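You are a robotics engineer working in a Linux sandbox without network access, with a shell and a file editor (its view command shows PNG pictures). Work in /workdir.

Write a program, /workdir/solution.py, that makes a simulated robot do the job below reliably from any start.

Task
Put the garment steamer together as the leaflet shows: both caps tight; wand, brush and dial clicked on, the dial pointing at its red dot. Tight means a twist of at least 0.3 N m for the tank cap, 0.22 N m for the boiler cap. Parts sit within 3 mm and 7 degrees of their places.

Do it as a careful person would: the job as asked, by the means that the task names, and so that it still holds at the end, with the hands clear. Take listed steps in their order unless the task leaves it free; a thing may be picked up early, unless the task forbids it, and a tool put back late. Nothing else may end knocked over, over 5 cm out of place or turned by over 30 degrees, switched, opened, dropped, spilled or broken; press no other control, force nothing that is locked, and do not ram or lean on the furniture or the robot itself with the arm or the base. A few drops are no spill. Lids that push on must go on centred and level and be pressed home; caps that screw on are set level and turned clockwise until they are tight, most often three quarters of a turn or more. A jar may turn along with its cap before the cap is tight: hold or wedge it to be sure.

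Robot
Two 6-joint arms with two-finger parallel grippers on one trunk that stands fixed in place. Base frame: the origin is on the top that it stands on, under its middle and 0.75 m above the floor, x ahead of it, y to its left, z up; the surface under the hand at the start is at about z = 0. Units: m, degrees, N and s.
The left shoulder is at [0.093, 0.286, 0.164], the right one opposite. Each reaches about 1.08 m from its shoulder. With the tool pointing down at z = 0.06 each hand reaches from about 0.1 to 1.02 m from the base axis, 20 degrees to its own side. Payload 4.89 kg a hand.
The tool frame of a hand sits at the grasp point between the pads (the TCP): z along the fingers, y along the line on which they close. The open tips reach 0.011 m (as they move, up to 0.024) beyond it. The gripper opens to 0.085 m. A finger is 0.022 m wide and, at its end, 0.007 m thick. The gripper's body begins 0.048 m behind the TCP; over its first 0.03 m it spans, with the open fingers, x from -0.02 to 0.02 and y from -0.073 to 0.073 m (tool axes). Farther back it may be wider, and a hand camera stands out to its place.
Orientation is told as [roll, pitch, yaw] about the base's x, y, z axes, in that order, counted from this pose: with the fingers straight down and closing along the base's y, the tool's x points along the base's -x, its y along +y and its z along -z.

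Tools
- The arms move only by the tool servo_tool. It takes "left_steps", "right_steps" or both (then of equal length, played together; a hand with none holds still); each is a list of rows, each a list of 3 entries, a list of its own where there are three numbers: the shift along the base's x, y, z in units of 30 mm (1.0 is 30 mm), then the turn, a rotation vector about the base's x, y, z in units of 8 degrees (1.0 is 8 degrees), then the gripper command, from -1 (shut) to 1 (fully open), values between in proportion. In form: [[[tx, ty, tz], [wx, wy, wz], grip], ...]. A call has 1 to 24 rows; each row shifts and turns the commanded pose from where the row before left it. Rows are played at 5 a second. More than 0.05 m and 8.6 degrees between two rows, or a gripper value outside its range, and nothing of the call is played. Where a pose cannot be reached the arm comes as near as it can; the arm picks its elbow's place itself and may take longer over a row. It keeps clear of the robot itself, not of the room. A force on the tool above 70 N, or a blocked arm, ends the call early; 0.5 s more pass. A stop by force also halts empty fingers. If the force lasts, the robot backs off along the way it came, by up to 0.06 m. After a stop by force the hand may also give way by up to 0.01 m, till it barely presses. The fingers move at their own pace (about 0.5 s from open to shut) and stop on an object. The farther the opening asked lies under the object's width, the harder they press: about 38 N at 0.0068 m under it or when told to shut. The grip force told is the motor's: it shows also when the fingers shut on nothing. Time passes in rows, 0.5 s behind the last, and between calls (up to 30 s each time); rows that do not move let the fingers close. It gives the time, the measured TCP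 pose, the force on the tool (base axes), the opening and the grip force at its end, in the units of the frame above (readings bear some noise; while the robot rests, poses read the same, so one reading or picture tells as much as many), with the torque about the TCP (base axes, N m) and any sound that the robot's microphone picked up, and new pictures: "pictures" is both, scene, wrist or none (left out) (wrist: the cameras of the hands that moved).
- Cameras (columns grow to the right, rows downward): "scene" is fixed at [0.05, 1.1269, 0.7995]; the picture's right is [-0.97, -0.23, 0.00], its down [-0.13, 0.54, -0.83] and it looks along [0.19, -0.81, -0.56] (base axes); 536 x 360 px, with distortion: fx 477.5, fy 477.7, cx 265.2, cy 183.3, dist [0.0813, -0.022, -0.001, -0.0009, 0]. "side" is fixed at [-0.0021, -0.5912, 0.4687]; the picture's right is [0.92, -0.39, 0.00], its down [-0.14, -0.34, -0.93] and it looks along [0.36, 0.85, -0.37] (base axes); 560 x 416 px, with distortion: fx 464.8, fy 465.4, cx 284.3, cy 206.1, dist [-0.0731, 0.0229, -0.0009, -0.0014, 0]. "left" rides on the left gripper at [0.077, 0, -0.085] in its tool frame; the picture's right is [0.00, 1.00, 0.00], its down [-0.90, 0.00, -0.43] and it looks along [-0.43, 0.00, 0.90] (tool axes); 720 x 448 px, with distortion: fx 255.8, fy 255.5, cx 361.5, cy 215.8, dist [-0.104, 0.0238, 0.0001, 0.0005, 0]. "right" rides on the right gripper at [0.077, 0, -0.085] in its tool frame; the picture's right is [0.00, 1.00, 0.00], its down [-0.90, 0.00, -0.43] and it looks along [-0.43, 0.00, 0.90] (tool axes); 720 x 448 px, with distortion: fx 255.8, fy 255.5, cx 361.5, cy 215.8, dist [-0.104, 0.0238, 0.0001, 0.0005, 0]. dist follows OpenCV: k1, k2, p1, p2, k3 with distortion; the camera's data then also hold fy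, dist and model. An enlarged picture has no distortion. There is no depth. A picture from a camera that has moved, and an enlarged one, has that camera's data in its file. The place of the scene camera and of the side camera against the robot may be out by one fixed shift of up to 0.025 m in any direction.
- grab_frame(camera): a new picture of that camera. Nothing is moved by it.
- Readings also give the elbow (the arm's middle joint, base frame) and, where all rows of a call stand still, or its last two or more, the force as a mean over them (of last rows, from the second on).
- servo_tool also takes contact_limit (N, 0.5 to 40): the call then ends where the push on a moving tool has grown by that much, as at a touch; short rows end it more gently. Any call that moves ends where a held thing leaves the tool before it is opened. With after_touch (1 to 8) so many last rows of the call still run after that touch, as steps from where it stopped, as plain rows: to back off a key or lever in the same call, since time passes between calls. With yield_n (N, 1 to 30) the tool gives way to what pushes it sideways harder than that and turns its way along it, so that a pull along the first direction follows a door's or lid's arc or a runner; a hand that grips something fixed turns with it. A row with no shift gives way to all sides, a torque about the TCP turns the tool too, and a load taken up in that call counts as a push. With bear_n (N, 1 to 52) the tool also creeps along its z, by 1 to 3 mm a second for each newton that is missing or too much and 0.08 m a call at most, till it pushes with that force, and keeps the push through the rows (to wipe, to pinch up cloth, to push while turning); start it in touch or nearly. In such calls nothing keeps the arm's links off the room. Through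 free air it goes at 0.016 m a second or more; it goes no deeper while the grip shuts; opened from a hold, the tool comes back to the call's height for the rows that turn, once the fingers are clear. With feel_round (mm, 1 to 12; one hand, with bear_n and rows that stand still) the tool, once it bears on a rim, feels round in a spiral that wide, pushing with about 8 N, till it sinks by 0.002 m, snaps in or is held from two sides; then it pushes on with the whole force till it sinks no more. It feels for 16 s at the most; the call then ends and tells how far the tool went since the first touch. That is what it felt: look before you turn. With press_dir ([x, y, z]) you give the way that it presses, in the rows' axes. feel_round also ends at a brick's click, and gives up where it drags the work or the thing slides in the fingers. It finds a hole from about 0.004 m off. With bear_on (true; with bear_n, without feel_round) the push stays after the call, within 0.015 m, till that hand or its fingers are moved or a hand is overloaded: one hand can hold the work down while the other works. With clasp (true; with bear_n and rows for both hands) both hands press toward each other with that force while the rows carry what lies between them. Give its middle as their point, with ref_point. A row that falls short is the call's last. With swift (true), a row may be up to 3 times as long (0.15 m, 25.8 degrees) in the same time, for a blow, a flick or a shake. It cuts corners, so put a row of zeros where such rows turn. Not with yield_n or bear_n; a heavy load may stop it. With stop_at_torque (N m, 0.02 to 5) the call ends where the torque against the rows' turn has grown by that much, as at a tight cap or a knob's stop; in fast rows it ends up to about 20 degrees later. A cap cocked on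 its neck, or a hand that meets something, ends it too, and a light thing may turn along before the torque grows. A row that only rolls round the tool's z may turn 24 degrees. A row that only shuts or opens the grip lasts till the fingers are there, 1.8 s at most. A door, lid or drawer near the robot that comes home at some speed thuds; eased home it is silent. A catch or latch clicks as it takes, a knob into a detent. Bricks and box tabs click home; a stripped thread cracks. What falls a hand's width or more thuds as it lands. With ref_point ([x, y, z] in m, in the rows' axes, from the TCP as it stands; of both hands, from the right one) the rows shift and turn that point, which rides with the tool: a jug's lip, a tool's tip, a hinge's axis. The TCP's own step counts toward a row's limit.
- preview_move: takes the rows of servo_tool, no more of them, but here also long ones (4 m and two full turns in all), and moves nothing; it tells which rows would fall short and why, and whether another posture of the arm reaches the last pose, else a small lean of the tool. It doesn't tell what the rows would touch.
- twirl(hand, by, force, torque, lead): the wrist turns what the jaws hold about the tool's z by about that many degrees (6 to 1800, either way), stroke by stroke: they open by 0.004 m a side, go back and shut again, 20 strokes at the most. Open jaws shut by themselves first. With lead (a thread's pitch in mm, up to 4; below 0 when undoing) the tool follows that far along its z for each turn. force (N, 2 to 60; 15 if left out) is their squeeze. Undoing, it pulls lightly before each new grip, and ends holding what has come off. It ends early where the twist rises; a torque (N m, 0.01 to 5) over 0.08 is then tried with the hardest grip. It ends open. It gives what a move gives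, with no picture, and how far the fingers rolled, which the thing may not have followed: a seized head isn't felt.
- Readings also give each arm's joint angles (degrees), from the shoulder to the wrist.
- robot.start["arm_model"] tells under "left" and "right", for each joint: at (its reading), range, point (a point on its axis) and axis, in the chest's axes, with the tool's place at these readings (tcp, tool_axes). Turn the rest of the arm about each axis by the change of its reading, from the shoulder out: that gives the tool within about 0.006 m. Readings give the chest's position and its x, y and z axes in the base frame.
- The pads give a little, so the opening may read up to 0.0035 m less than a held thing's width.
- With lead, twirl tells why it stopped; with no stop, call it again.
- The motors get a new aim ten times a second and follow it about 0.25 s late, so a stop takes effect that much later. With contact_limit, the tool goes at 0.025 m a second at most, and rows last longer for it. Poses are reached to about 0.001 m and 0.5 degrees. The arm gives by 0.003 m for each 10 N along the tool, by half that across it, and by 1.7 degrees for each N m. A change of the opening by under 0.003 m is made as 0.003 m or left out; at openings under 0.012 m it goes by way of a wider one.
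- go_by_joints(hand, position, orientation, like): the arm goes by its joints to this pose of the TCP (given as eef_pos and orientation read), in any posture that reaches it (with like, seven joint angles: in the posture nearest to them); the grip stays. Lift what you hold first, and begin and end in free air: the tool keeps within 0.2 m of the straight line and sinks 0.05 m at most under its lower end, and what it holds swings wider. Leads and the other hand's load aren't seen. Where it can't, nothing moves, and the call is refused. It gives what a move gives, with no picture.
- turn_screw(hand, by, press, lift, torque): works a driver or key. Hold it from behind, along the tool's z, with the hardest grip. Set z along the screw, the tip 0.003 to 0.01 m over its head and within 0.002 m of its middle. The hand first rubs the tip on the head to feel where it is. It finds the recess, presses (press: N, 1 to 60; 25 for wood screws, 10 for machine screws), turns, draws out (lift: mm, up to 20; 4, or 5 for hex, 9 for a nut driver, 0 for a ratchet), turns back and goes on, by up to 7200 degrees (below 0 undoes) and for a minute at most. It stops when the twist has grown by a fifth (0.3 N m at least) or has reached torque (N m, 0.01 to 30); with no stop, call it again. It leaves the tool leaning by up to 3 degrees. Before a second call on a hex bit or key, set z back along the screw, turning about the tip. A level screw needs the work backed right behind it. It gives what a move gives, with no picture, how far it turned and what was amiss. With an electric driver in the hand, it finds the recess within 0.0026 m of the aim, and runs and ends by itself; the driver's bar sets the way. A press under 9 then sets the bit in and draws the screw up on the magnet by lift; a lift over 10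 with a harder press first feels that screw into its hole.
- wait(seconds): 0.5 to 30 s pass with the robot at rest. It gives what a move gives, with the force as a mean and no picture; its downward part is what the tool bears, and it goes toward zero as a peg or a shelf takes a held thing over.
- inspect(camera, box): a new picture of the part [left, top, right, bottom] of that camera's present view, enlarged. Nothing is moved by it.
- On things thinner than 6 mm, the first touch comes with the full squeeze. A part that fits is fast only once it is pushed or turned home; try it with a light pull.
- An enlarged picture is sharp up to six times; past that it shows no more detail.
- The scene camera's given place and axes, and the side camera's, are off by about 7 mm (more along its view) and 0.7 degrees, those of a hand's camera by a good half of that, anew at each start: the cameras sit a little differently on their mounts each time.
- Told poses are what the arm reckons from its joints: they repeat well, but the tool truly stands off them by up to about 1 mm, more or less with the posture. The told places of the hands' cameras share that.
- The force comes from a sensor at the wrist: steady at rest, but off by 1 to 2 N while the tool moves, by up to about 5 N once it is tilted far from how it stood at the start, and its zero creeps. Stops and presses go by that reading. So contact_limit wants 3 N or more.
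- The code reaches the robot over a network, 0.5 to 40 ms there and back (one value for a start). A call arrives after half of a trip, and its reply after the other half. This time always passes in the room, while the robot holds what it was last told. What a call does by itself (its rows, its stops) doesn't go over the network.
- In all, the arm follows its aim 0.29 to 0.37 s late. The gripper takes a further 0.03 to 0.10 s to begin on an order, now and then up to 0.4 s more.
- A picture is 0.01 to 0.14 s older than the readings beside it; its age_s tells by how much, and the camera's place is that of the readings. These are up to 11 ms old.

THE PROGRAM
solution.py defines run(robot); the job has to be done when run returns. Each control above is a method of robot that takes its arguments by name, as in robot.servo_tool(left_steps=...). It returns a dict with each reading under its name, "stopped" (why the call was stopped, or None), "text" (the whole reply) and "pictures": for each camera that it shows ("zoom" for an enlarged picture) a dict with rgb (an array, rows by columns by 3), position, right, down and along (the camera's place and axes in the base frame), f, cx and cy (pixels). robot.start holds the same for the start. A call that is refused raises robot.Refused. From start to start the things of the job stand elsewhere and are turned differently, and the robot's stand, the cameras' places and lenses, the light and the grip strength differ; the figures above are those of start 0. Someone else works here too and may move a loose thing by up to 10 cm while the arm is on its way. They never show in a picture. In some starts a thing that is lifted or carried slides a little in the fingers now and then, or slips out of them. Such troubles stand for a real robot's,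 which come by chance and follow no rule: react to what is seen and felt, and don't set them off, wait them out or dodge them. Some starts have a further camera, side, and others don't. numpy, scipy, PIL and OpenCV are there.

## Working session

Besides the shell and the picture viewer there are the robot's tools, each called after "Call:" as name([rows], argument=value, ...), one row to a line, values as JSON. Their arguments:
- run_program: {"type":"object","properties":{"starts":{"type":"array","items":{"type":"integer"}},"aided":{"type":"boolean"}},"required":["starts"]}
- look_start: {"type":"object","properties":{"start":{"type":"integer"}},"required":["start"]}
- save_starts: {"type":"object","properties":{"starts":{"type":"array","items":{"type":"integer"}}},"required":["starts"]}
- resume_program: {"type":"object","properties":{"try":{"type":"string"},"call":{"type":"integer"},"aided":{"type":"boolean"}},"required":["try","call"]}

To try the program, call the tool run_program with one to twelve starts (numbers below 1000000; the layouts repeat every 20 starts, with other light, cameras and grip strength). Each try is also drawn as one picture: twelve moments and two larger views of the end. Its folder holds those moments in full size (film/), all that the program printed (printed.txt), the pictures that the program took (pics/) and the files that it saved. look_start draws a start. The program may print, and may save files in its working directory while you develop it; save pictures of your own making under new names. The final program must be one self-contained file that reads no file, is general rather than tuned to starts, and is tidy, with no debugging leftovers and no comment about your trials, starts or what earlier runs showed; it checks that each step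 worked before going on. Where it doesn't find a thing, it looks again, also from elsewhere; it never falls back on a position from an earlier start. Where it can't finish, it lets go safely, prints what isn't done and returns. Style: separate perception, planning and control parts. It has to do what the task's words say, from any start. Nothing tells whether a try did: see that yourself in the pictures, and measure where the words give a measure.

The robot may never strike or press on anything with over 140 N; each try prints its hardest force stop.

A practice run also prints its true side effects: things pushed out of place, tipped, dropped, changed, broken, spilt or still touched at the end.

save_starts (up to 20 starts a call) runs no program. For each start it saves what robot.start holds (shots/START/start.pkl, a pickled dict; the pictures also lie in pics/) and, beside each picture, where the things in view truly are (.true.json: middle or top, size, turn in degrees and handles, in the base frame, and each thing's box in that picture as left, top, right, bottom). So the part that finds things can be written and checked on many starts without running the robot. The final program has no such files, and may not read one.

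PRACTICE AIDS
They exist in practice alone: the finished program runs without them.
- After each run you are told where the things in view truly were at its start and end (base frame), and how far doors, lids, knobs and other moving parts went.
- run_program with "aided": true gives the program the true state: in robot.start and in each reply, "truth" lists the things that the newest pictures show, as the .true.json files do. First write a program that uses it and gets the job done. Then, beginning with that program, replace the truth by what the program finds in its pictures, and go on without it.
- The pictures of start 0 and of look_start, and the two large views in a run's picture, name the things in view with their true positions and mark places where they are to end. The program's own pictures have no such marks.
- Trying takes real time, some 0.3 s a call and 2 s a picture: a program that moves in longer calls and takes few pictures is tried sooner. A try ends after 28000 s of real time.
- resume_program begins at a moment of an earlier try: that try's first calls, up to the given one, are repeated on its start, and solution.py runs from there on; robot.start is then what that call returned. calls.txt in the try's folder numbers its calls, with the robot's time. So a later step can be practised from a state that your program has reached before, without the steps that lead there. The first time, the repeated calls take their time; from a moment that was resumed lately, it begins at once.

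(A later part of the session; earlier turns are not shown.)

```bash
cd /workdir/work; cat src/c_scene.py src/d_plan.py
```

```text
@dataclass
class Load:
    """The part in the hand: its pose in the tool frame, and where it was taken from."""
    part: Thing
    pose: np.ndarray
    origin: np.ndarray


class Scene:
    """Where the things are believed to be, which are already fitted, and what the hand holds."""

    def __init__(self):
        self.poses, self.holders, self.fitted, self.faced, self.load = {}, {}, [], set(), None

    def bodies(self, without=None):
        things = [(thing.shape, T) for thing, T in self.poses.items() if thing is not without]
        return things + [(thing.holder, T) for thing, T in self.holders.items()]

    def seat(self, part):
        return self.poses[part.host] @ shift(*np.array(part.seat) * MM)

    def put(self, thing, T):
        """Notes a thing's pose; what is fitted to it moves along."""
        for part in self.fitted:
            if part.host is thing:
                self.put(part, T @ inv(self.poses[thing]) @ self.poses[part])
        self.poses[thing] = T

    def forget(self, part):
        self.poses.pop(part, None)
        self.faced.discard(part)

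    def misfit(self, part, T):
        """A pose against the part's seat: mm aside, mm above, and degrees askew."""
        local = inv(self.seat(part)) @ T
        askew = angle_between(local[:3, 2], UP)
        if part.marks:
            askew = max(askew, abs(heading(local[:, 0])))
        return np.hypot(*local[:2, 3]) / MM, local[2, 3] / MM, askew

    def engaged(self, part, T):
        """Whether the part has gone on as far as it does before it is fastened."""
        if part.host is not BASE and part.host not in self.fitted:
            return False
        aside, above, askew = self.misfit(part, T)
        return aside < 2.8 and -3 < above < part.loose + 2.5 and askew < 6

    def seated(self, part):
        return self.engaged(part, self.poses[part]) and self.misfit(part, self.poses[part])[1] < 2.2

    def _around(self, thing, T):
        """The other bodies as they would stand with the thing at T."""
        trial = copy.copy(self)
        trial.poses = dict(self.poses)
        trial.put(thing, T)
        return trial.bodies(without=thing)

    def confirm(self, thing, views):
        """Measures a thing near its believed pose; tells whether the last view shows it there."""
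        spread = (3, 3, 1, 0, 0, 2) if thing is BASE else (3, 3, 3, 1, 1, 3)
        T, _ = measure(thing.shape, self.poses[thing], views, self.bodies(thing), spread)
        found = (agreement(thing.shape, T, views[-1], self.bodies(thing)) or 0) > CONVINCING
        if found:
            self.put(thing, T)
        return found

    def face(self, part, view):
        """Tells the part's front from its back if the view allows."""
        T = facing(part, self.poses[part], view, self.bodies(part))
        if T is not None:
            self.poses[part] = T
            self.faced.add(part)

    def confirm_load(self, view, gap):
        """Measures how the load sits in the fingers, where it may have slid; tells whether it is seen."""
        part, tool = self.load.part, view.hand[0][1]
        squashed = tool @ np.diag([1, min(1, gap / (part.grip.width * MM)) if part.grip.soft else 1, 1, 1])
        spread = (2, 0.4, 4, 0, 3, 2 if part.marks else 0)
        fits = [measure(part.shape, squashed @ shift(z=slide * MM) @ self.load.pose, [bare(view)], [], spread, axes=tool)
                for slide in (0, 4, 8, 13)]
        T, scores = max(fits, key=lambda entry: entry[1][0])
        if scores[0] > CONVINCING:
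            self.load.pose = inv(squashed) @ T
        return scores[0] > CONVINCING

    def calibrate(self, views):
        """Fits the base and the camera's mount together; returns the mount's correction, or None."""
        told = views[0].pose
        T, scores = measure(BASE.shape, self.poses[BASE], views, [], (5, 5, 0, 0, 0, 3), 4, mount_spread=MOUNT_SPREAD)
        self.poses[BASE] = T
        return inv(told) @ views[0].pose if min(scores[-4:]) > CONVINCING else None

    def find_base(self, views):
        """Looks for the base in views whose cameras may still be a little off."""
        fits = [measure(BASE.shape, guess, [copy.copy(view) for view in views], self._around(BASE, guess),
                        (5, 5, 0, 0, 0, 3), 4, mount_spread=MOUNT_SPREAD)
                for guess in Planes(views, 3).candidates(BASE, np.eye(4), 3)]
        T, scores = max(fits, key=lambda entry: np.mean(entry[1]), default=(None, [0]))
        if np.mean(scores) > 0.4:
            self.put(BASE, T)
        return np.mean(scores) > 0.4

    def find_parts(self, views):
        """Checks each loose part's place against the views, and looks for those that are not there."""
        loose = [part for part in STEPS if part not in self.fitted and not (self.load and self.load.part is part)]
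        for part in loose:
            if part in self.poses and self._judge(part, self.poses[part], views)[0] < 0.42:
                self.forget(part)
        planes = Planes(views, 1.5)
        for part in loose:
            if part not in self.poses:
                fits = [self._judge(part, guess, views) for guess in planes.candidates(part, shift(z=3 * MM), 4)]
                score, T = max(fits, key=lambda entry: entry[0], default=(0, None))
                if score > 0.42:
                    self.poses[part] = T

    def _judge(self, part, guess, views):
        """Refines a guess and rates it; a pose inside another thing counts for nothing."""
        T, scores = measure(part.shape, guess, views, self.bodies(part), (3, 3, 3, 1, 1, 3), 3)
        points = apply(T, part.shape.skin)
        inside = any((other.shape.distance(apply(inv(pose), points)) < -2 * MM).mean() > 0.05
                     for other, pose in self.poses.items() if other is not part)
        return (0 if inside and not self.engaged(part, T) else np.mean(scores)), T


def bare(view):
    """The view with the hand alone as what may hide things."""
    view = copy.copy(view)
    view.hand = view.hand[:1]
    return view


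# ------------------------------------------------------------------------------------------------
# Planning
# ------------------------------------------------------------------------------------------------

class Trouble(Exception):
    """A step did not go as planned."""


class Wrist:
    """Ties a pose of the tool to the angle of the arm's last joint, its roll."""

    RANGE = 168

    def __init__(self, start, side):
        model = start["arm_model"][side]
        points, along = np.array(model["point"]), np.array(model["tool_axes"][2])
        self.length = (model["tcp"] - points[-2]) @ along
        centre = model["tcp"] - self.length * along
        self.offset = (centre - points[0]) @ model["axis"][1]
        self.column = (start["chest position"] + points[0]) * [1, 1, 0]

    def pose(self, position, along, roll):
        centre = position - self.length * along - self.column
        pan = heading(centre) - math.degrees(math.asin(np.clip(self.offset / np.hypot(*centre[:2]), -1, 1)))
        x = unit(np.cross(turn(z=pan)[:3, 1], along))
        T = shift(*position)
        T[:3, :3] = np.c_[x, np.cross(along, x), along]
        return T @ turn(z=roll)

    def roll(self, T):
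        return heading((inv(self.pose(T[:3, 3], T[:3, 2], 0)) @ T)[:, 0])

    def between(self, start, goal, shares):
        """Poses on the straight way from start to goal, along which the last joint stays in range."""
        first, last = self.roll(start), self.roll(goal)
        mixes = ((share, start + share * (goal - start)) for share in shares)
        return [self.pose(T[:3, 3], unit(T[:3, 2]), first + share * (last - first)) for share, T in mixes]

    def swung(self, pan, reach, height):
        """The pose, fingers down, with the whole arm swung round to `pan`."""
        return shift(*self.column) @ turn(z=pan) @ shift(reach, self.offset, height) @ DOWN


def raised(T, height):
    return shift(z=height) @ T


class Planner:
    """Chooses grasps, viewpoints and routes that keep clear of what is known to stand about."""

    BACK = 0.555      # the boxes at the back of the bench begin here
    CLUTTER = 0.12    # to the sides of the job's things, other things may reach this high
    CEILING = 0.38

    def __init__(self, scene, wrist):
        self.scene, self.wrist = scene, wrist

    def clearance(self, tool, gap, without=None):
        """How far the hand and its load keep from the things and from the bounds of the work area."""
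        points, load = [gripper(gap).skin, CAMERA_BODY.skin], self.scene.load
        if load and load.part is not without:
            points.append(apply(load.pose, load.part.shape.skin))
        points = apply(tool, np.concatenate(points))
        across = [T[1, 3] for _, T in self.scene.bodies()] or [0]
        within = np.minimum(points[:, 1] - min(across), max(across) - points[:, 1]) + 0.07
        least = min(self.BACK - points[:, 0].max(), np.maximum(within, points[:, 2] - self.CLUTTER).min())
        for shape, T in self.scene.bodies(without):
            local = apply(inv(T), points)
            near = np.all((local > shape.low - 0.04) & (local < shape.high + 0.04), axis=1)
            if near.any():
                least = min(least, shape.distance(local[near]).min())
        return least

    def clear_above(self, tool, gap, margin=15 * MM):
        """The pose, raised until the hand is free there."""
        for height in np.arange(0, max(self.CEILING - tool[2, 3], MM), 0.01):
            if self.clearance(raised(tool, height), gap) > margin:
                return raised(tool, height)
        return None

    def route(self, start, goal, gap):
        """Up, across and down again, no higher than is needed."""
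        length = np.linalg.norm((goal - start)[:2, 3])
        swing = abs(self.wrist.roll(goal) - self.wrist.roll(start)) + angle_between(start[:3, 2], goal[:3, 2])
        if length < 5 * MM and swing < 3:
            return [goal]
        shares = np.linspace(0, 1, int(length / 0.012 + swing / 8) + 2)
        for level in np.arange(max(start[2, 3], goal[2, 3], 0.06), self.CEILING, 0.01):
            ends = [raised(T, level - T[2, 3]) for T in (start, goal)]
            if all(self.clearance(T, gap) > 12 * MM for T in self.wrist.between(*ends, shares)):
                return [end for end, T in zip(ends, (start, goal)) if level > T[2, 3] + MM] + [goal]
        raise Trouble("there is no free way")

    def vantage(self, point, azimuth, back, height, gap):
        """A free pose with the camera `height` over a point and `back` from it towards `azimuth`."""
        for swerve in (0, 20, -20, 45, -45, 90, -90, 180):
            tool = shift(*point) @ turn(z=azimuth + swerve) @ shift(back, 0, height) @ turn(x=180) @ shift(*-CAMERA_AT)
            if abs(self.wrist.roll(tool)) < Wrist.RANGE and (free := self.clear_above(tool, gap)) is not None:
                return free
        raise Trouble("there is no free place to look from")

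    def _merit(self, tool, gap, part, roll):
        """Rates a pose that is come to from above, by its clearance and the wrist's way from `roll`."""
        if abs(self.wrist.roll(tool)) > Wrist.RANGE:
            return -np.inf
        least = min(self.clearance(raised(tool, h), gap, without=part) for h in (0, 0.015, 0.035, 0.06, 0.1))
        if least < 2 * MM:
            return -np.inf
        return min(least / MM, 14) - abs(self.wrist.roll(tool) - roll) / 40

    def grasp(self, part, tool):
        """The best pose of the tool in the part's frame, for taking it and for fitting it."""
        grip, gap = part.grip, open_gap(part)
        reach = tip_reach(held_gap(part))
        grasps = [shift(*np.array(grip.tips) * MM + reach * UP) @ turn(z=angle) @ DOWN for angle in grip.turns]

        def merit(grasp):
            taking = self.scene.poses[part] @ grasp
            rating = self._merit(taking, gap, part, self.wrist.roll(tool))
            if part.marks and rating > -np.inf:
                rating += self._merit(self.scene.seat(part) @ grasp, gap, part, self.wrist.roll(taking))
            return rating

        return self._best(grasps, merit, f"the {part.name} cannot be reached")

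    def spin(self, tool):
        """The turn about its seat with which a part is best put on; a cap is left room to be screwed."""
        load, part = self.scene.load, self.scene.load.part
        roll = -Wrist.RANGE if part.twist else self.wrist.roll(tool)
        spins = [turn(z=angle) for angle in ([0] if part.marks else range(0, 360, 10))]
        return self._best(spins, lambda spin: self._merit(self.scene.seat(part) @ spin @ inv(load.pose),
                                                          open_gap(part), part, roll),
                          f"the seat of the {part.name} cannot be reached")

    @staticmethod
    def _best(options, merit, complaint):
        merits = [merit(option) for option in options]
        if max(merits) == -np.inf:
            raise Trouble(complaint)
        return options[int(np.argmax(merits))]


def open_gap(part):
    return (part.grip.width + 16) * MM


def held_gap(part):
    return (part.grip.width - part.grip.squeeze * part.grip.soft) * MM


def grip_depth(part):
    """How far the fingertips reach down past the part's top."""
    return part.shape.high[2] - part.grip.tips[2] * MM
```

```bash
cd /workdir/work; cat src/e_control.py src/f_job.py dbg.py
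```

```text
# ------------------------------------------------------------------------------------------------
# Control
# ------------------------------------------------------------------------------------------------

class Arm:
    """One arm. Each move is counted from the pose last measured, which takes out the joints' lag."""

    def __init__(self, robot, side):
        self.robot, self.side = robot, side
        self.wrist = Wrist(robot.start, side)
        self._read(robot.start)
        self.opening = FULL_GAP

    def _read(self, reply):
        self.pose = shift(*reply[f"{self.side}_eef_pos"])
        self.pose[:3, :3] = Rotation.from_euler("xyz", reply[f"{self.side}_orientation"], degrees=True).as_matrix()
        self.pose = self.pose @ DOWN
        self.gap = reply[f"{self.side}_finger_gap"]
        self.stopped, self.text = reply["stopped"], reply["text"]

    def _play(self, steps, **options):
        """Plays steps, each a shift and a rotation vector, until they end or a call is stopped."""
        grip = float(np.clip(2 * self.opening / FULL_GAP - 1, -1, 1))
        rows = [[(step[:3] / 0.03).tolist(), (step[3:] / 8).tolist(), grip] for step in steps]
        for first in range(0, len(rows), 24):
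            self._read(self.robot.servo_tool(**{f"{self.side}_steps": rows[first:first + 24]}, **options))
            if self.stopped:
                break

    def _steps(self, goal, stride, ramp_rows):
        """The fewest steps to the goal that are short enough, with gentle ends."""
        for count in itertools.count(1):
            sizes = np.minimum(np.minimum(np.arange(count) + 1, count - np.arange(count)), ramp_rows)
            poses = [self.pose, *self.wrist.between(self.pose, goal, np.cumsum(sizes) / sizes.sum())]
            steps = np.array([np.r_[(b - a)[:3, 3], Rotation.from_matrix((b @ inv(a))[:3, :3]).as_rotvec(degrees=True)]
                              for a, b in zip(poses, poses[1:])])
            if np.linalg.norm(steps[:, :3], axis=1).max() <= stride and np.linalg.norm(steps[:, 3:], axis=1).max() < 8.4:
                return steps

    def move(self, goal, stride=45 * MM):
        self._play(self._steps(goal, stride, 2))
        if self.stopped:
            raise Trouble(self.stopped)
        if np.linalg.norm((goal - self.pose)[:3, 3]) > 15 * MM:
            raise Trouble("the arm fell short of its aim")

    def probe(self, goal, force, stride=4 * MM):
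        """Moves until the goal is reached or something pushes back; tells whether something did."""
        self._play(self._steps(goal, stride, 1), contact_limit=force)
        if self.stopped and "as much as was asked" not in self.stopped:
            raise Trouble(self.stopped)
        return bool(self.stopped)

    def feel_in(self, force):
        self._play([np.zeros(6)] * 2, bear_n=force, feel_round=4, press_dir=[0, 0, -1])

    def set_opening(self, opening):
        if abs(opening - self.opening) > MM:
            self.opening = opening
            self._play([np.zeros(6)])

    def start_thread(self, angle):
        """Turns clockwise under a light push."""
        self._play([np.r_[0, 0, 0, 12 * self.pose[:3, 2]]] * int(angle / 12), bear_n=6, stop_at_torque=0.15)

    def tighten(self, twist, pitch):
        """Screws on, stroke by stroke; tells whether the twist was reached."""
        self._read(self.robot.twirl(hand=self.side, by=1200, force=25, torque=twist, lead=pitch))
        self.opening = self.gap
        return "rose to the torque" in self.text

    @property
    def clicked(self):
        return any(line.startswith("heard") and ("snap" in line or "click" in line) for line in self.text.split("\n"))


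class Camera:
    """The hand camera, and the correction that its told place needs."""

    def __init__(self, robot, arm):
        self.robot, self.arm = robot, arm
        self.wide = View(robot.start["pictures"][arm.side], np.eye(4), None)
        self.on_tool = inv(arm.pose) @ self.wide.pose
        self.mount = np.eye(4)

    def view(self, points, load):
        """An enlarged picture that holds the points, or else all that lies before the fingers."""
        size = np.array(self.wide.rgb.shape[1::-1])
        low, high = np.array([0.19, 0]) * size, np.array([0.81, 0.62]) * size
        if points is not None:
            self.wide.pose = self.arm.pose @ self.on_tool
            uv = np.clip(self.wide.pixels(points), 0, size)
            low, high = uv.min(0), uv.max(0)
        half = size / 2 * np.clip(((high - low) / size).max(), 1 / 6, 0.8)
        middle = np.clip((low + high) / 2, half, size - half)
        box = [int(v) for v in (*(middle - half), *(middle + half))]
        picture = self.robot.inspect(camera=self.arm.side, box=box)["pictures"]["zoom"]
        held = [(load.part.shape, self.arm.pose @ load.pose)] if load else []
        return View(picture, self.mount, [(gripper(self.arm.gap), self.arm.pose), *held])


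# ------------------------------------------------------------------------------------------------
# The job
# ------------------------------------------------------------------------------------------------

# Places of the TCP (x, y, yaw) from which the bench is looked over: first the middle, then further out.
STATIONS = ([(0.25, 0.26, 0), (0.38, 0.26, 0), (0.38, 0.08, 0), (0.25, 0.08, 0), (0.25, -0.1, 0), (0.38, -0.1, 0)],
            [(0.4, -0.1, 90), (0.2, -0.1, 90), (0.42, 0.08, 180), (0.25, 0.08, 180), (0.2, 0.26, -90), (0.38, 0.26, -90)])
STATION_HEIGHT = 0.27
ATTEMPTS = 6


class Job:
    def __init__(self, robot):
        self.arm, self.idle_arm = Arm(robot, "right"), Arm(robot, "left")
        self.camera = Camera(robot, self.arm)
        self.scene = Scene()
        self.planner = Planner(self.scene, self.arm.wrist)
        self.calibrated = False

    # Getting about and looking

    def make_room(self):
        """Swings the idle arm round to the back, away from the bench."""
        self.arm.move(shift(0.33, 0, 0.3) @ DOWN)
        for pan, reach in ((15, 0.33), (65, 0.33), (115, 0.33), (165, 0.42)):
            self.idle_arm.move(self.idle_arm.wrist.swung(pan, reach, 0.36))

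    def go(self, goal):
        for waypoint in self.planner.route(self.arm.pose, goal, self.arm.gap):
            self.arm.move(waypoint, 30 * MM if self.scene.load else 48 * MM)
            self.check_grip()

    def view(self, points=None):
        load = self.scene.load
        if load and points is not None:
            points = np.r_[points, load.part.shape.box(self.arm.pose @ load.pose, 4 * MM)]
        return self.camera.view(points, load)

    def look(self, points, azimuth, back=0.02, height=0.13):
        """A view of the points from above, with the camera `back` from them towards `azimuth`."""
        top = np.r_[points.mean(0)[:2], points[:, 2].max()]
        self.go(self.planner.vantage(top, azimuth, back, height, self.arm.gap))
        return self.view(points)

    def survey(self, wanted):
        """Looks the bench over and notes where the things are, until the wanted one is among them."""
        views = []
        for stations in STATIONS:
            for x, y, yaw in stations:
                self.go(self.planner.clear_above(shift(x, y, STATION_HEIGHT) @ turn(z=yaw) @ DOWN, self.arm.gap))
                views.append(self.view())
            if wanted is BASE and not self.scene.find_base(views):
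                continue
            if not self.calibrated:
                self.calibrate(views)
            self.scene.find_parts(views)
            if wanted in self.scene.poses:
                return
        raise Trouble(f"the {wanted.name} is nowhere to be seen")

    def calibrate(self, views):
        """Learns how the camera sits on the hand, from views of the base from four sides."""
        middle = apply(self.scene.poses[BASE], np.array([0, 0, 0.05]))
        around = []
        for azimuth in (120, 210, 300, 20):
            self.go(self.planner.vantage(middle, azimuth, 0.03, 0.2, self.arm.gap))
            around.append(self.view())
        mount = self.scene.calibrate(views + around)
        if mount is None:
            raise Trouble("the base did not stay in its place")
        self.camera.mount, self.calibrated = mount, True

    def locate(self, part):
        """Measures a part from above, after a new search if it has moved. Returns the view."""
        for _ in range(3):
            if part not in self.scene.poses:
                self.survey(part)
            T = self.scene.poses[part]
            view = self.look(part.shape.box(T, 10 * MM), heading((T @ self.planner.grasp(part, self.arm.pose))[:, 0]))
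            if self.scene.confirm(part, [view]):
                return view
            self.scene.forget(part)
        raise Trouble("it is not where it seemed to be")

    def find_front(self, part, overhead):
        """Tells front from back by the marks, with a look from the side if they face that way."""
        self.scene.face(part, overhead)
        sides = [self.scene.poses[part] @ turn(z=angle) for angle in (0, 180)]
        for T in sorted(sides, key=lambda T: T[0, :3] @ part.marks.normal):
            if part not in self.scene.faced:
                spots = apply(T, np.array(part.marks.spots) * MM)
                region = np.r_[spots - 0.02, spots + 0.02]
                self.scene.face(part, self.look(region, heading(T[:3, :3] @ part.marks.normal), 0.11, 0.11))
        if part not in self.scene.faced:
            raise Trouble("its front cannot be told from its back")

    # Handling

    def take(self, part, overhead):
        scene, arm = self.scene, self.arm
        grasp = self.planner.grasp(part, arm.pose)
        arm.set_opening(open_gap(part))
        self.go(raised(scene.poses[part] @ grasp, grip_depth(part) + 10 * MM))
        if not scene.confirm(part, [overhead, self.view(part.shape.box(scene.poses[part], 6 * MM))]):
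            scene.forget(part)
            raise Trouble("it has moved")
        origin = scene.poses[part]
        for height in (4 * MM, 0):
            if arm.probe(raised(origin @ grasp, height), 6, 5 * MM):
                raise Trouble("the fingers met something")
        arm.set_opening((part.grip.width - part.grip.squeeze) * MM)
        # The pads centre and square the part; along them it stays as it stood.
        error = inv(arm.pose) @ origin @ grasp
        pitch = Rotation.from_matrix(error[:3, :3]).as_rotvec(degrees=True)[1]
        scene.load = Load(part, shift(error[0, 3], 0, error[2, 3]) @ turn(y=pitch) @ inv(grasp), scene.poses.pop(part))
        if part.holder:
            scene.holders.setdefault(part, origin)
        self.check_grip()

    def check_grip(self):
        load = self.scene.load
        if load and not load.part.grip.soft and abs(self.arm.gap / MM - load.part.grip.width) > 4:
            raise Trouble("it is not properly in the fingers")

    def insert(self, part):
        """Carries the part over its host, lines it up by sight and lowers it until it rests."""
        scene, arm = self.scene, self.arm
        arm.move(raised(arm.pose, 0.025), 10 * MM)
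        for _ in range(3):
            spin = self.planner.spin(arm.pose)
            overhead = self.look(self.site(part), heading((scene.seat(part) @ spin @ inv(scene.load.pose))[:, 0]), 0)
            self.check_load(overhead)
            if scene.confirm(part.host, [overhead]):
                break
            self.survey(BASE)

        def above_seat(height):
            return scene.seat(part) @ shift(z=height * MM) @ spin @ inv(scene.load.pose)

        for attempt in range(3):
            self.go(above_seat(part.entry + 10))
            view = self.view(self.site(part))
            self.check_load(view)
            if not scene.confirm(part.host, [overhead, view]):
                raise Trouble(f"the {part.host.name} is not where it was")
            for height in (part.entry + 7, part.entry + 4.5, part.entry + 2, -4):
                if arm.probe(above_seat(height), 10 if part.clicks else 5, 3 * MM):
                    break
            if attempt and not scene.engaged(part, arm.pose @ scene.load.pose):
                arm.feel_in(12)
            if scene.engaged(part, arm.pose @ scene.load.pose):
                return
        raise Trouble("it does not go on")

    def site(self, part):
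        """Points round the place where a part meets its host."""
        reach = part.shape.high[:2].max() + 20 * MM
        corners = np.array(list(itertools.product((-reach, reach), (-reach, reach), (part.entry * MM,))))
        return apply(self.scene.seat(part), corners)

    def check_load(self, view):
        if not self.scene.confirm_load(view, self.arm.gap):
            self.scene.load.origin = None
            raise Trouble("it is not seen in the fingers")

    def fasten(self, part, fresh):
        """Screws or clicks the held part home; tells whether that was felt or heard."""
        arm = self.arm
        if part.twist:
            if fresh:
                arm.start_thread(min(300, Wrist.RANGE - arm.wrist.roll(arm.pose)))
            return arm.tighten(part.twist + 0.15, part.pitch)
        for force in (16, 22, 28) if part.clicks else ():
            if not arm.clicked:
                arm.probe(raised(arm.pose, -14 * MM), force, 2 * MM)
        return arm.clicked or not part.clicks

    def release(self, T):
        """Opens the fingers from the part, which is left at T, and draws the hand off upwards."""
        part, self.scene.load = self.scene.load.part, None
        self.scene.poses[part] = T
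        self.arm.set_opening(open_gap(part))
        self.arm.move(raised(self.arm.pose, grip_depth(part) + 14 * MM), 15 * MM)

    def let_go(self):
        """Frees the hand after trouble: what it still holds is put back where it was."""
        load, arm = self.scene.load, self.arm
        if load and load.origin is not None and arm.gap > arm.opening + 3 * MM:
            self.go(raised(load.origin @ inv(load.pose), 0.03))
            arm.probe(raised(load.origin @ inv(load.pose), -3 * MM), 5)
            self.release(arm.pose @ load.pose)
        elif load:
            self.scene.forget(load.part)
            self.scene.load = None
            arm.set_opening(open_gap(load.part))
        arm.move(raised(arm.pose, 0.04))

    # The steps of the leaflet

    def install(self, part):
        """Fits one part and checks it by sight; raises Trouble if this attempt fails."""
        scene = self.scene
        overhead = self.locate(part)
        if part.marks:
            self.find_front(part, overhead)
        fresh = not scene.engaged(part, scene.poses[part])
        self.take(part, overhead)
        if fresh:
            self.insert(part)
        T = self.arm.pose @ scene.load.pose
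        fastened = self.fasten(part, fresh)
        self.release(raised(T, scene.seat(part)[2, 3] - T[2, 3]))
        if not scene.confirm(part, [self.view(part.shape.box(scene.poses[part], 10 * MM))]):
            raise Trouble("it is not seen in its place")
        if not (fastened and scene.seated(part)):
            raise Trouble("it is not home")
        scene.fitted.append(part)

    def persist(self, step, thing):
        for _ in range(ATTEMPTS):
            try:
                return step(thing)
            except Trouble as trouble:
                print(f"{thing.name}: {trouble}")
                self.let_go()
        raise Trouble(f"gave up on the {thing.name}")

    def run(self):
        self.make_room()
        self.persist(self.survey, BASE)
        for part in STEPS:
            self.persist(self.install, part)
            print(f"{part.name}: fitted")


def run(robot):
    job = Job(robot)
    try:
        job.run()
    except Trouble as trouble:
        print(f"Stopped: {trouble}")
    job.arm.move(raised(job.arm.pose, 0.05))
    left = [part.name for part in STEPS if part not in job.scene.fitted]
    print(f"Not done: {', '.join(left)}" if left else "The steamer is put together.")


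# ---- practice-only logging ----
import pickle as _pk, time as _time, traceback as _tb
_LOG = open("log.txt", "w", buffering=1)
_S = dict(t=0, truth={}, n=0, calls=0)
_NAME = {'base': 'steamer base', 'dial': 'steam dial', 'filter': 'filter cartridge', 'wand': 'steam wand', 'brush': 'fabric brush'}
def _log(*a): print("%6.1f #%d" % (_S['t'], _S['calls']), *a, file=_LOG)
def _d(T): return '(%.1f %.1f %.1f yaw %.1f tilt %.1f)' % (*(T[:3, 3] * 1e3), heading(T[:, 0]), angle_between(T[:3, 2], UP))
def _true(th):
    t = _S['truth'].get(_NAME.get(th.name, th.name))
    return '' if not t else 'TRUE %s yaw %s tilt %s z %s' % (t['centre'], t['yaw'], t['tilt'], t['foot_top_z'])
class _Proxy:
    def __init__(s, r): s._r = r; s.start = r.start; s.Refused = r.Refused
    def __getattr__(s, name):
        def call(**kw):
            r = getattr(s._r, name)(**kw); _S['calls'] += 1
            _S['t'] = r.get('t', _S['t'])
            if 'truth' in r and name == 'inspect': _S['truth'] = {t['name']: t for t in r['truth']}
            if name in ('servo_tool', 'twirl') and 'left_steps' not in kw:
                extra = ' | '.join(l[:110] for l in r['text'].split('\n') if l and not l.startswith(('left_', 'right_', 'chest', 't:', 'right joints', 'truth')))
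                opt = {k: v for k, v in kw.items() if k != 'right_steps'}
                _log('    .', name[:5], len(kw.get('right_steps', [])), opt or '', np.round(np.array(r['right_eef_pos']) * 1e3, 1).tolist(), r['right_orientation'], 'F', r['right_ft_force'], 'Tz', r['right_wrist_torque'][2], 'gap', round(r['right_finger_gap'] * 1e3, 1), r['right_gripper_force'], extra)
            return r
        return call
def _overlay(name, shape, T, v, others):
    im = v.rgb[:, :, ::-1].copy(); m = EdgeMatch(v, shape, T, others)
    if len(m.points) > 3:
        m.measure(T, 0.35 * MM)
        for u, g in zip(v.pixels(m.world), m.support().max(1)): cv2.circle(im, tuple(np.round(u * 16).astype(int).tolist()), 16, (0, int(255 * g), int(255 * (1 - g))), -1, cv2.LINE_AA, 4)
    _S['n'] += 1; cv2.imwrite('o%03d_%s.jpg' % (_S['n'], name.replace(' ', '_')), im); return _S['n']
def _slim(v):
    return dict(png=cv2.imencode('.jpg', v.rgb, [1, 97])[1], pose=v.pose, focal=v.focal, centre=v.centre, tool=v.hand[0][1], gap=_S['job'].arm.gap)
def _wrap(cls, name, after):
    f = getattr(cls, name)
    def g(self, *a, **k):
        before = dict(self.poses) if cls is Scene else None
        load = self.load.pose if cls is Scene and self.load else None
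        r = f(self, *a, **k); after(self, r, before, load, *a); return r
    setattr(cls, name, g)
def _confirm(s, r, before, load, th, views, *a):
    T = s.poses[th]; n = _overlay(th.name, th.shape, T, views[-1], s.bodies(th))
    _log('confirm', th.name, r, _d(T), [round(float(agreement(th.shape, T, v, s.bodies(th)) or 0), 2) for v in views], 'o%d' % n, _true(th), np.round(s.misfit(th, T), 1).tolist() if th.host in s.poses and s.misfit(th, T)[0] < 10 else '')
def _load(s, r, before, load, view, gap):
    p = s.load.part; tool = view.hand[0][1]; T = tool @ np.diag([1, min(1, gap / (p.grip.width * MM)) if p.grip.soft else 1, 1, 1]) @ s.load.pose
    n = _overlay('held ' + p.name, p.shape, T, bare(view), []); e = s.load.pose @ inv(load)
    _log('load', p.name, r, 'foot moved', np.round((s.load.pose - load)[:3, 3] * 1e3, 1).tolist(), 'rot', Rotation.from_matrix(e[:3, :3]).as_rotvec(degrees=True).round(1).tolist(), round(float(agreement(p.shape, T, bare(view), []) or 0), 2), _d(tool @ s.load.pose), 'o%d' % n, _true(p))
def _parts(s, r, before, load, views, *a):
    _S['n'] += 1; _pk.dump(dict(views=[_slim(v) for v in views], poses={t.name: T for t, T in before.items()}, fitted=[t.name for t in s.fitted]), open('survey%03d.pkl' % _S['n'], 'wb'))
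    _log('survey', _S['n'], 'missing:', [p.name for p in STEPS if p not in s.poses])
    for p in STEPS:
        if p in s.poses and s.poses[p] is not before.get(p): _log('  found', p.name, _d(s.poses[p]), round(float(s._judge(p, s.poses[p], views)[0]), 2))
_wrap(Scene, 'confirm', _confirm); _wrap(Scene, 'confirm_load', _load); _wrap(Scene, 'find_parts', _parts)
_wrap(Scene, 'calibrate', lambda s, r, *a: _log('calibrate', _d(s.poses[BASE]), None if r is None else ((r[:3, 3] * 1e3).round(1).tolist(), Rotation.from_matrix(r[:3, :3]).as_rotvec(degrees=True).round(2).tolist())))
_wrap(Scene, 'find_base', lambda s, r, *a: _log('find_base', r, _d(s.poses[BASE]) if r else ''))
_wrap(Scene, 'face', lambda s, r, b, l, p, v: _log('face', p.name, p in s.faced, _d(s.poses[p]), round(float(mark_contrast(p, s.poses[p], v, s.bodies(p))), 2)))
_init = Job.__init__
def _job_init(self, robot): _init(self, robot); _S['job'] = self
Job.__init__ = _job_init
_print = print
def print(*a, **k):
    if 'file' in k: return _print(*a, **k)
    _log('>>>', *a)
    if not str(a[0]).endswith(': fitted'): _print('%.0fs #%d' % (_S['t'], _S['calls']), *a)
_run = run
def run(robot):
    try: _run(_Proxy(robot))
    except Exception: _log(_tb.format_exc()); raise
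```

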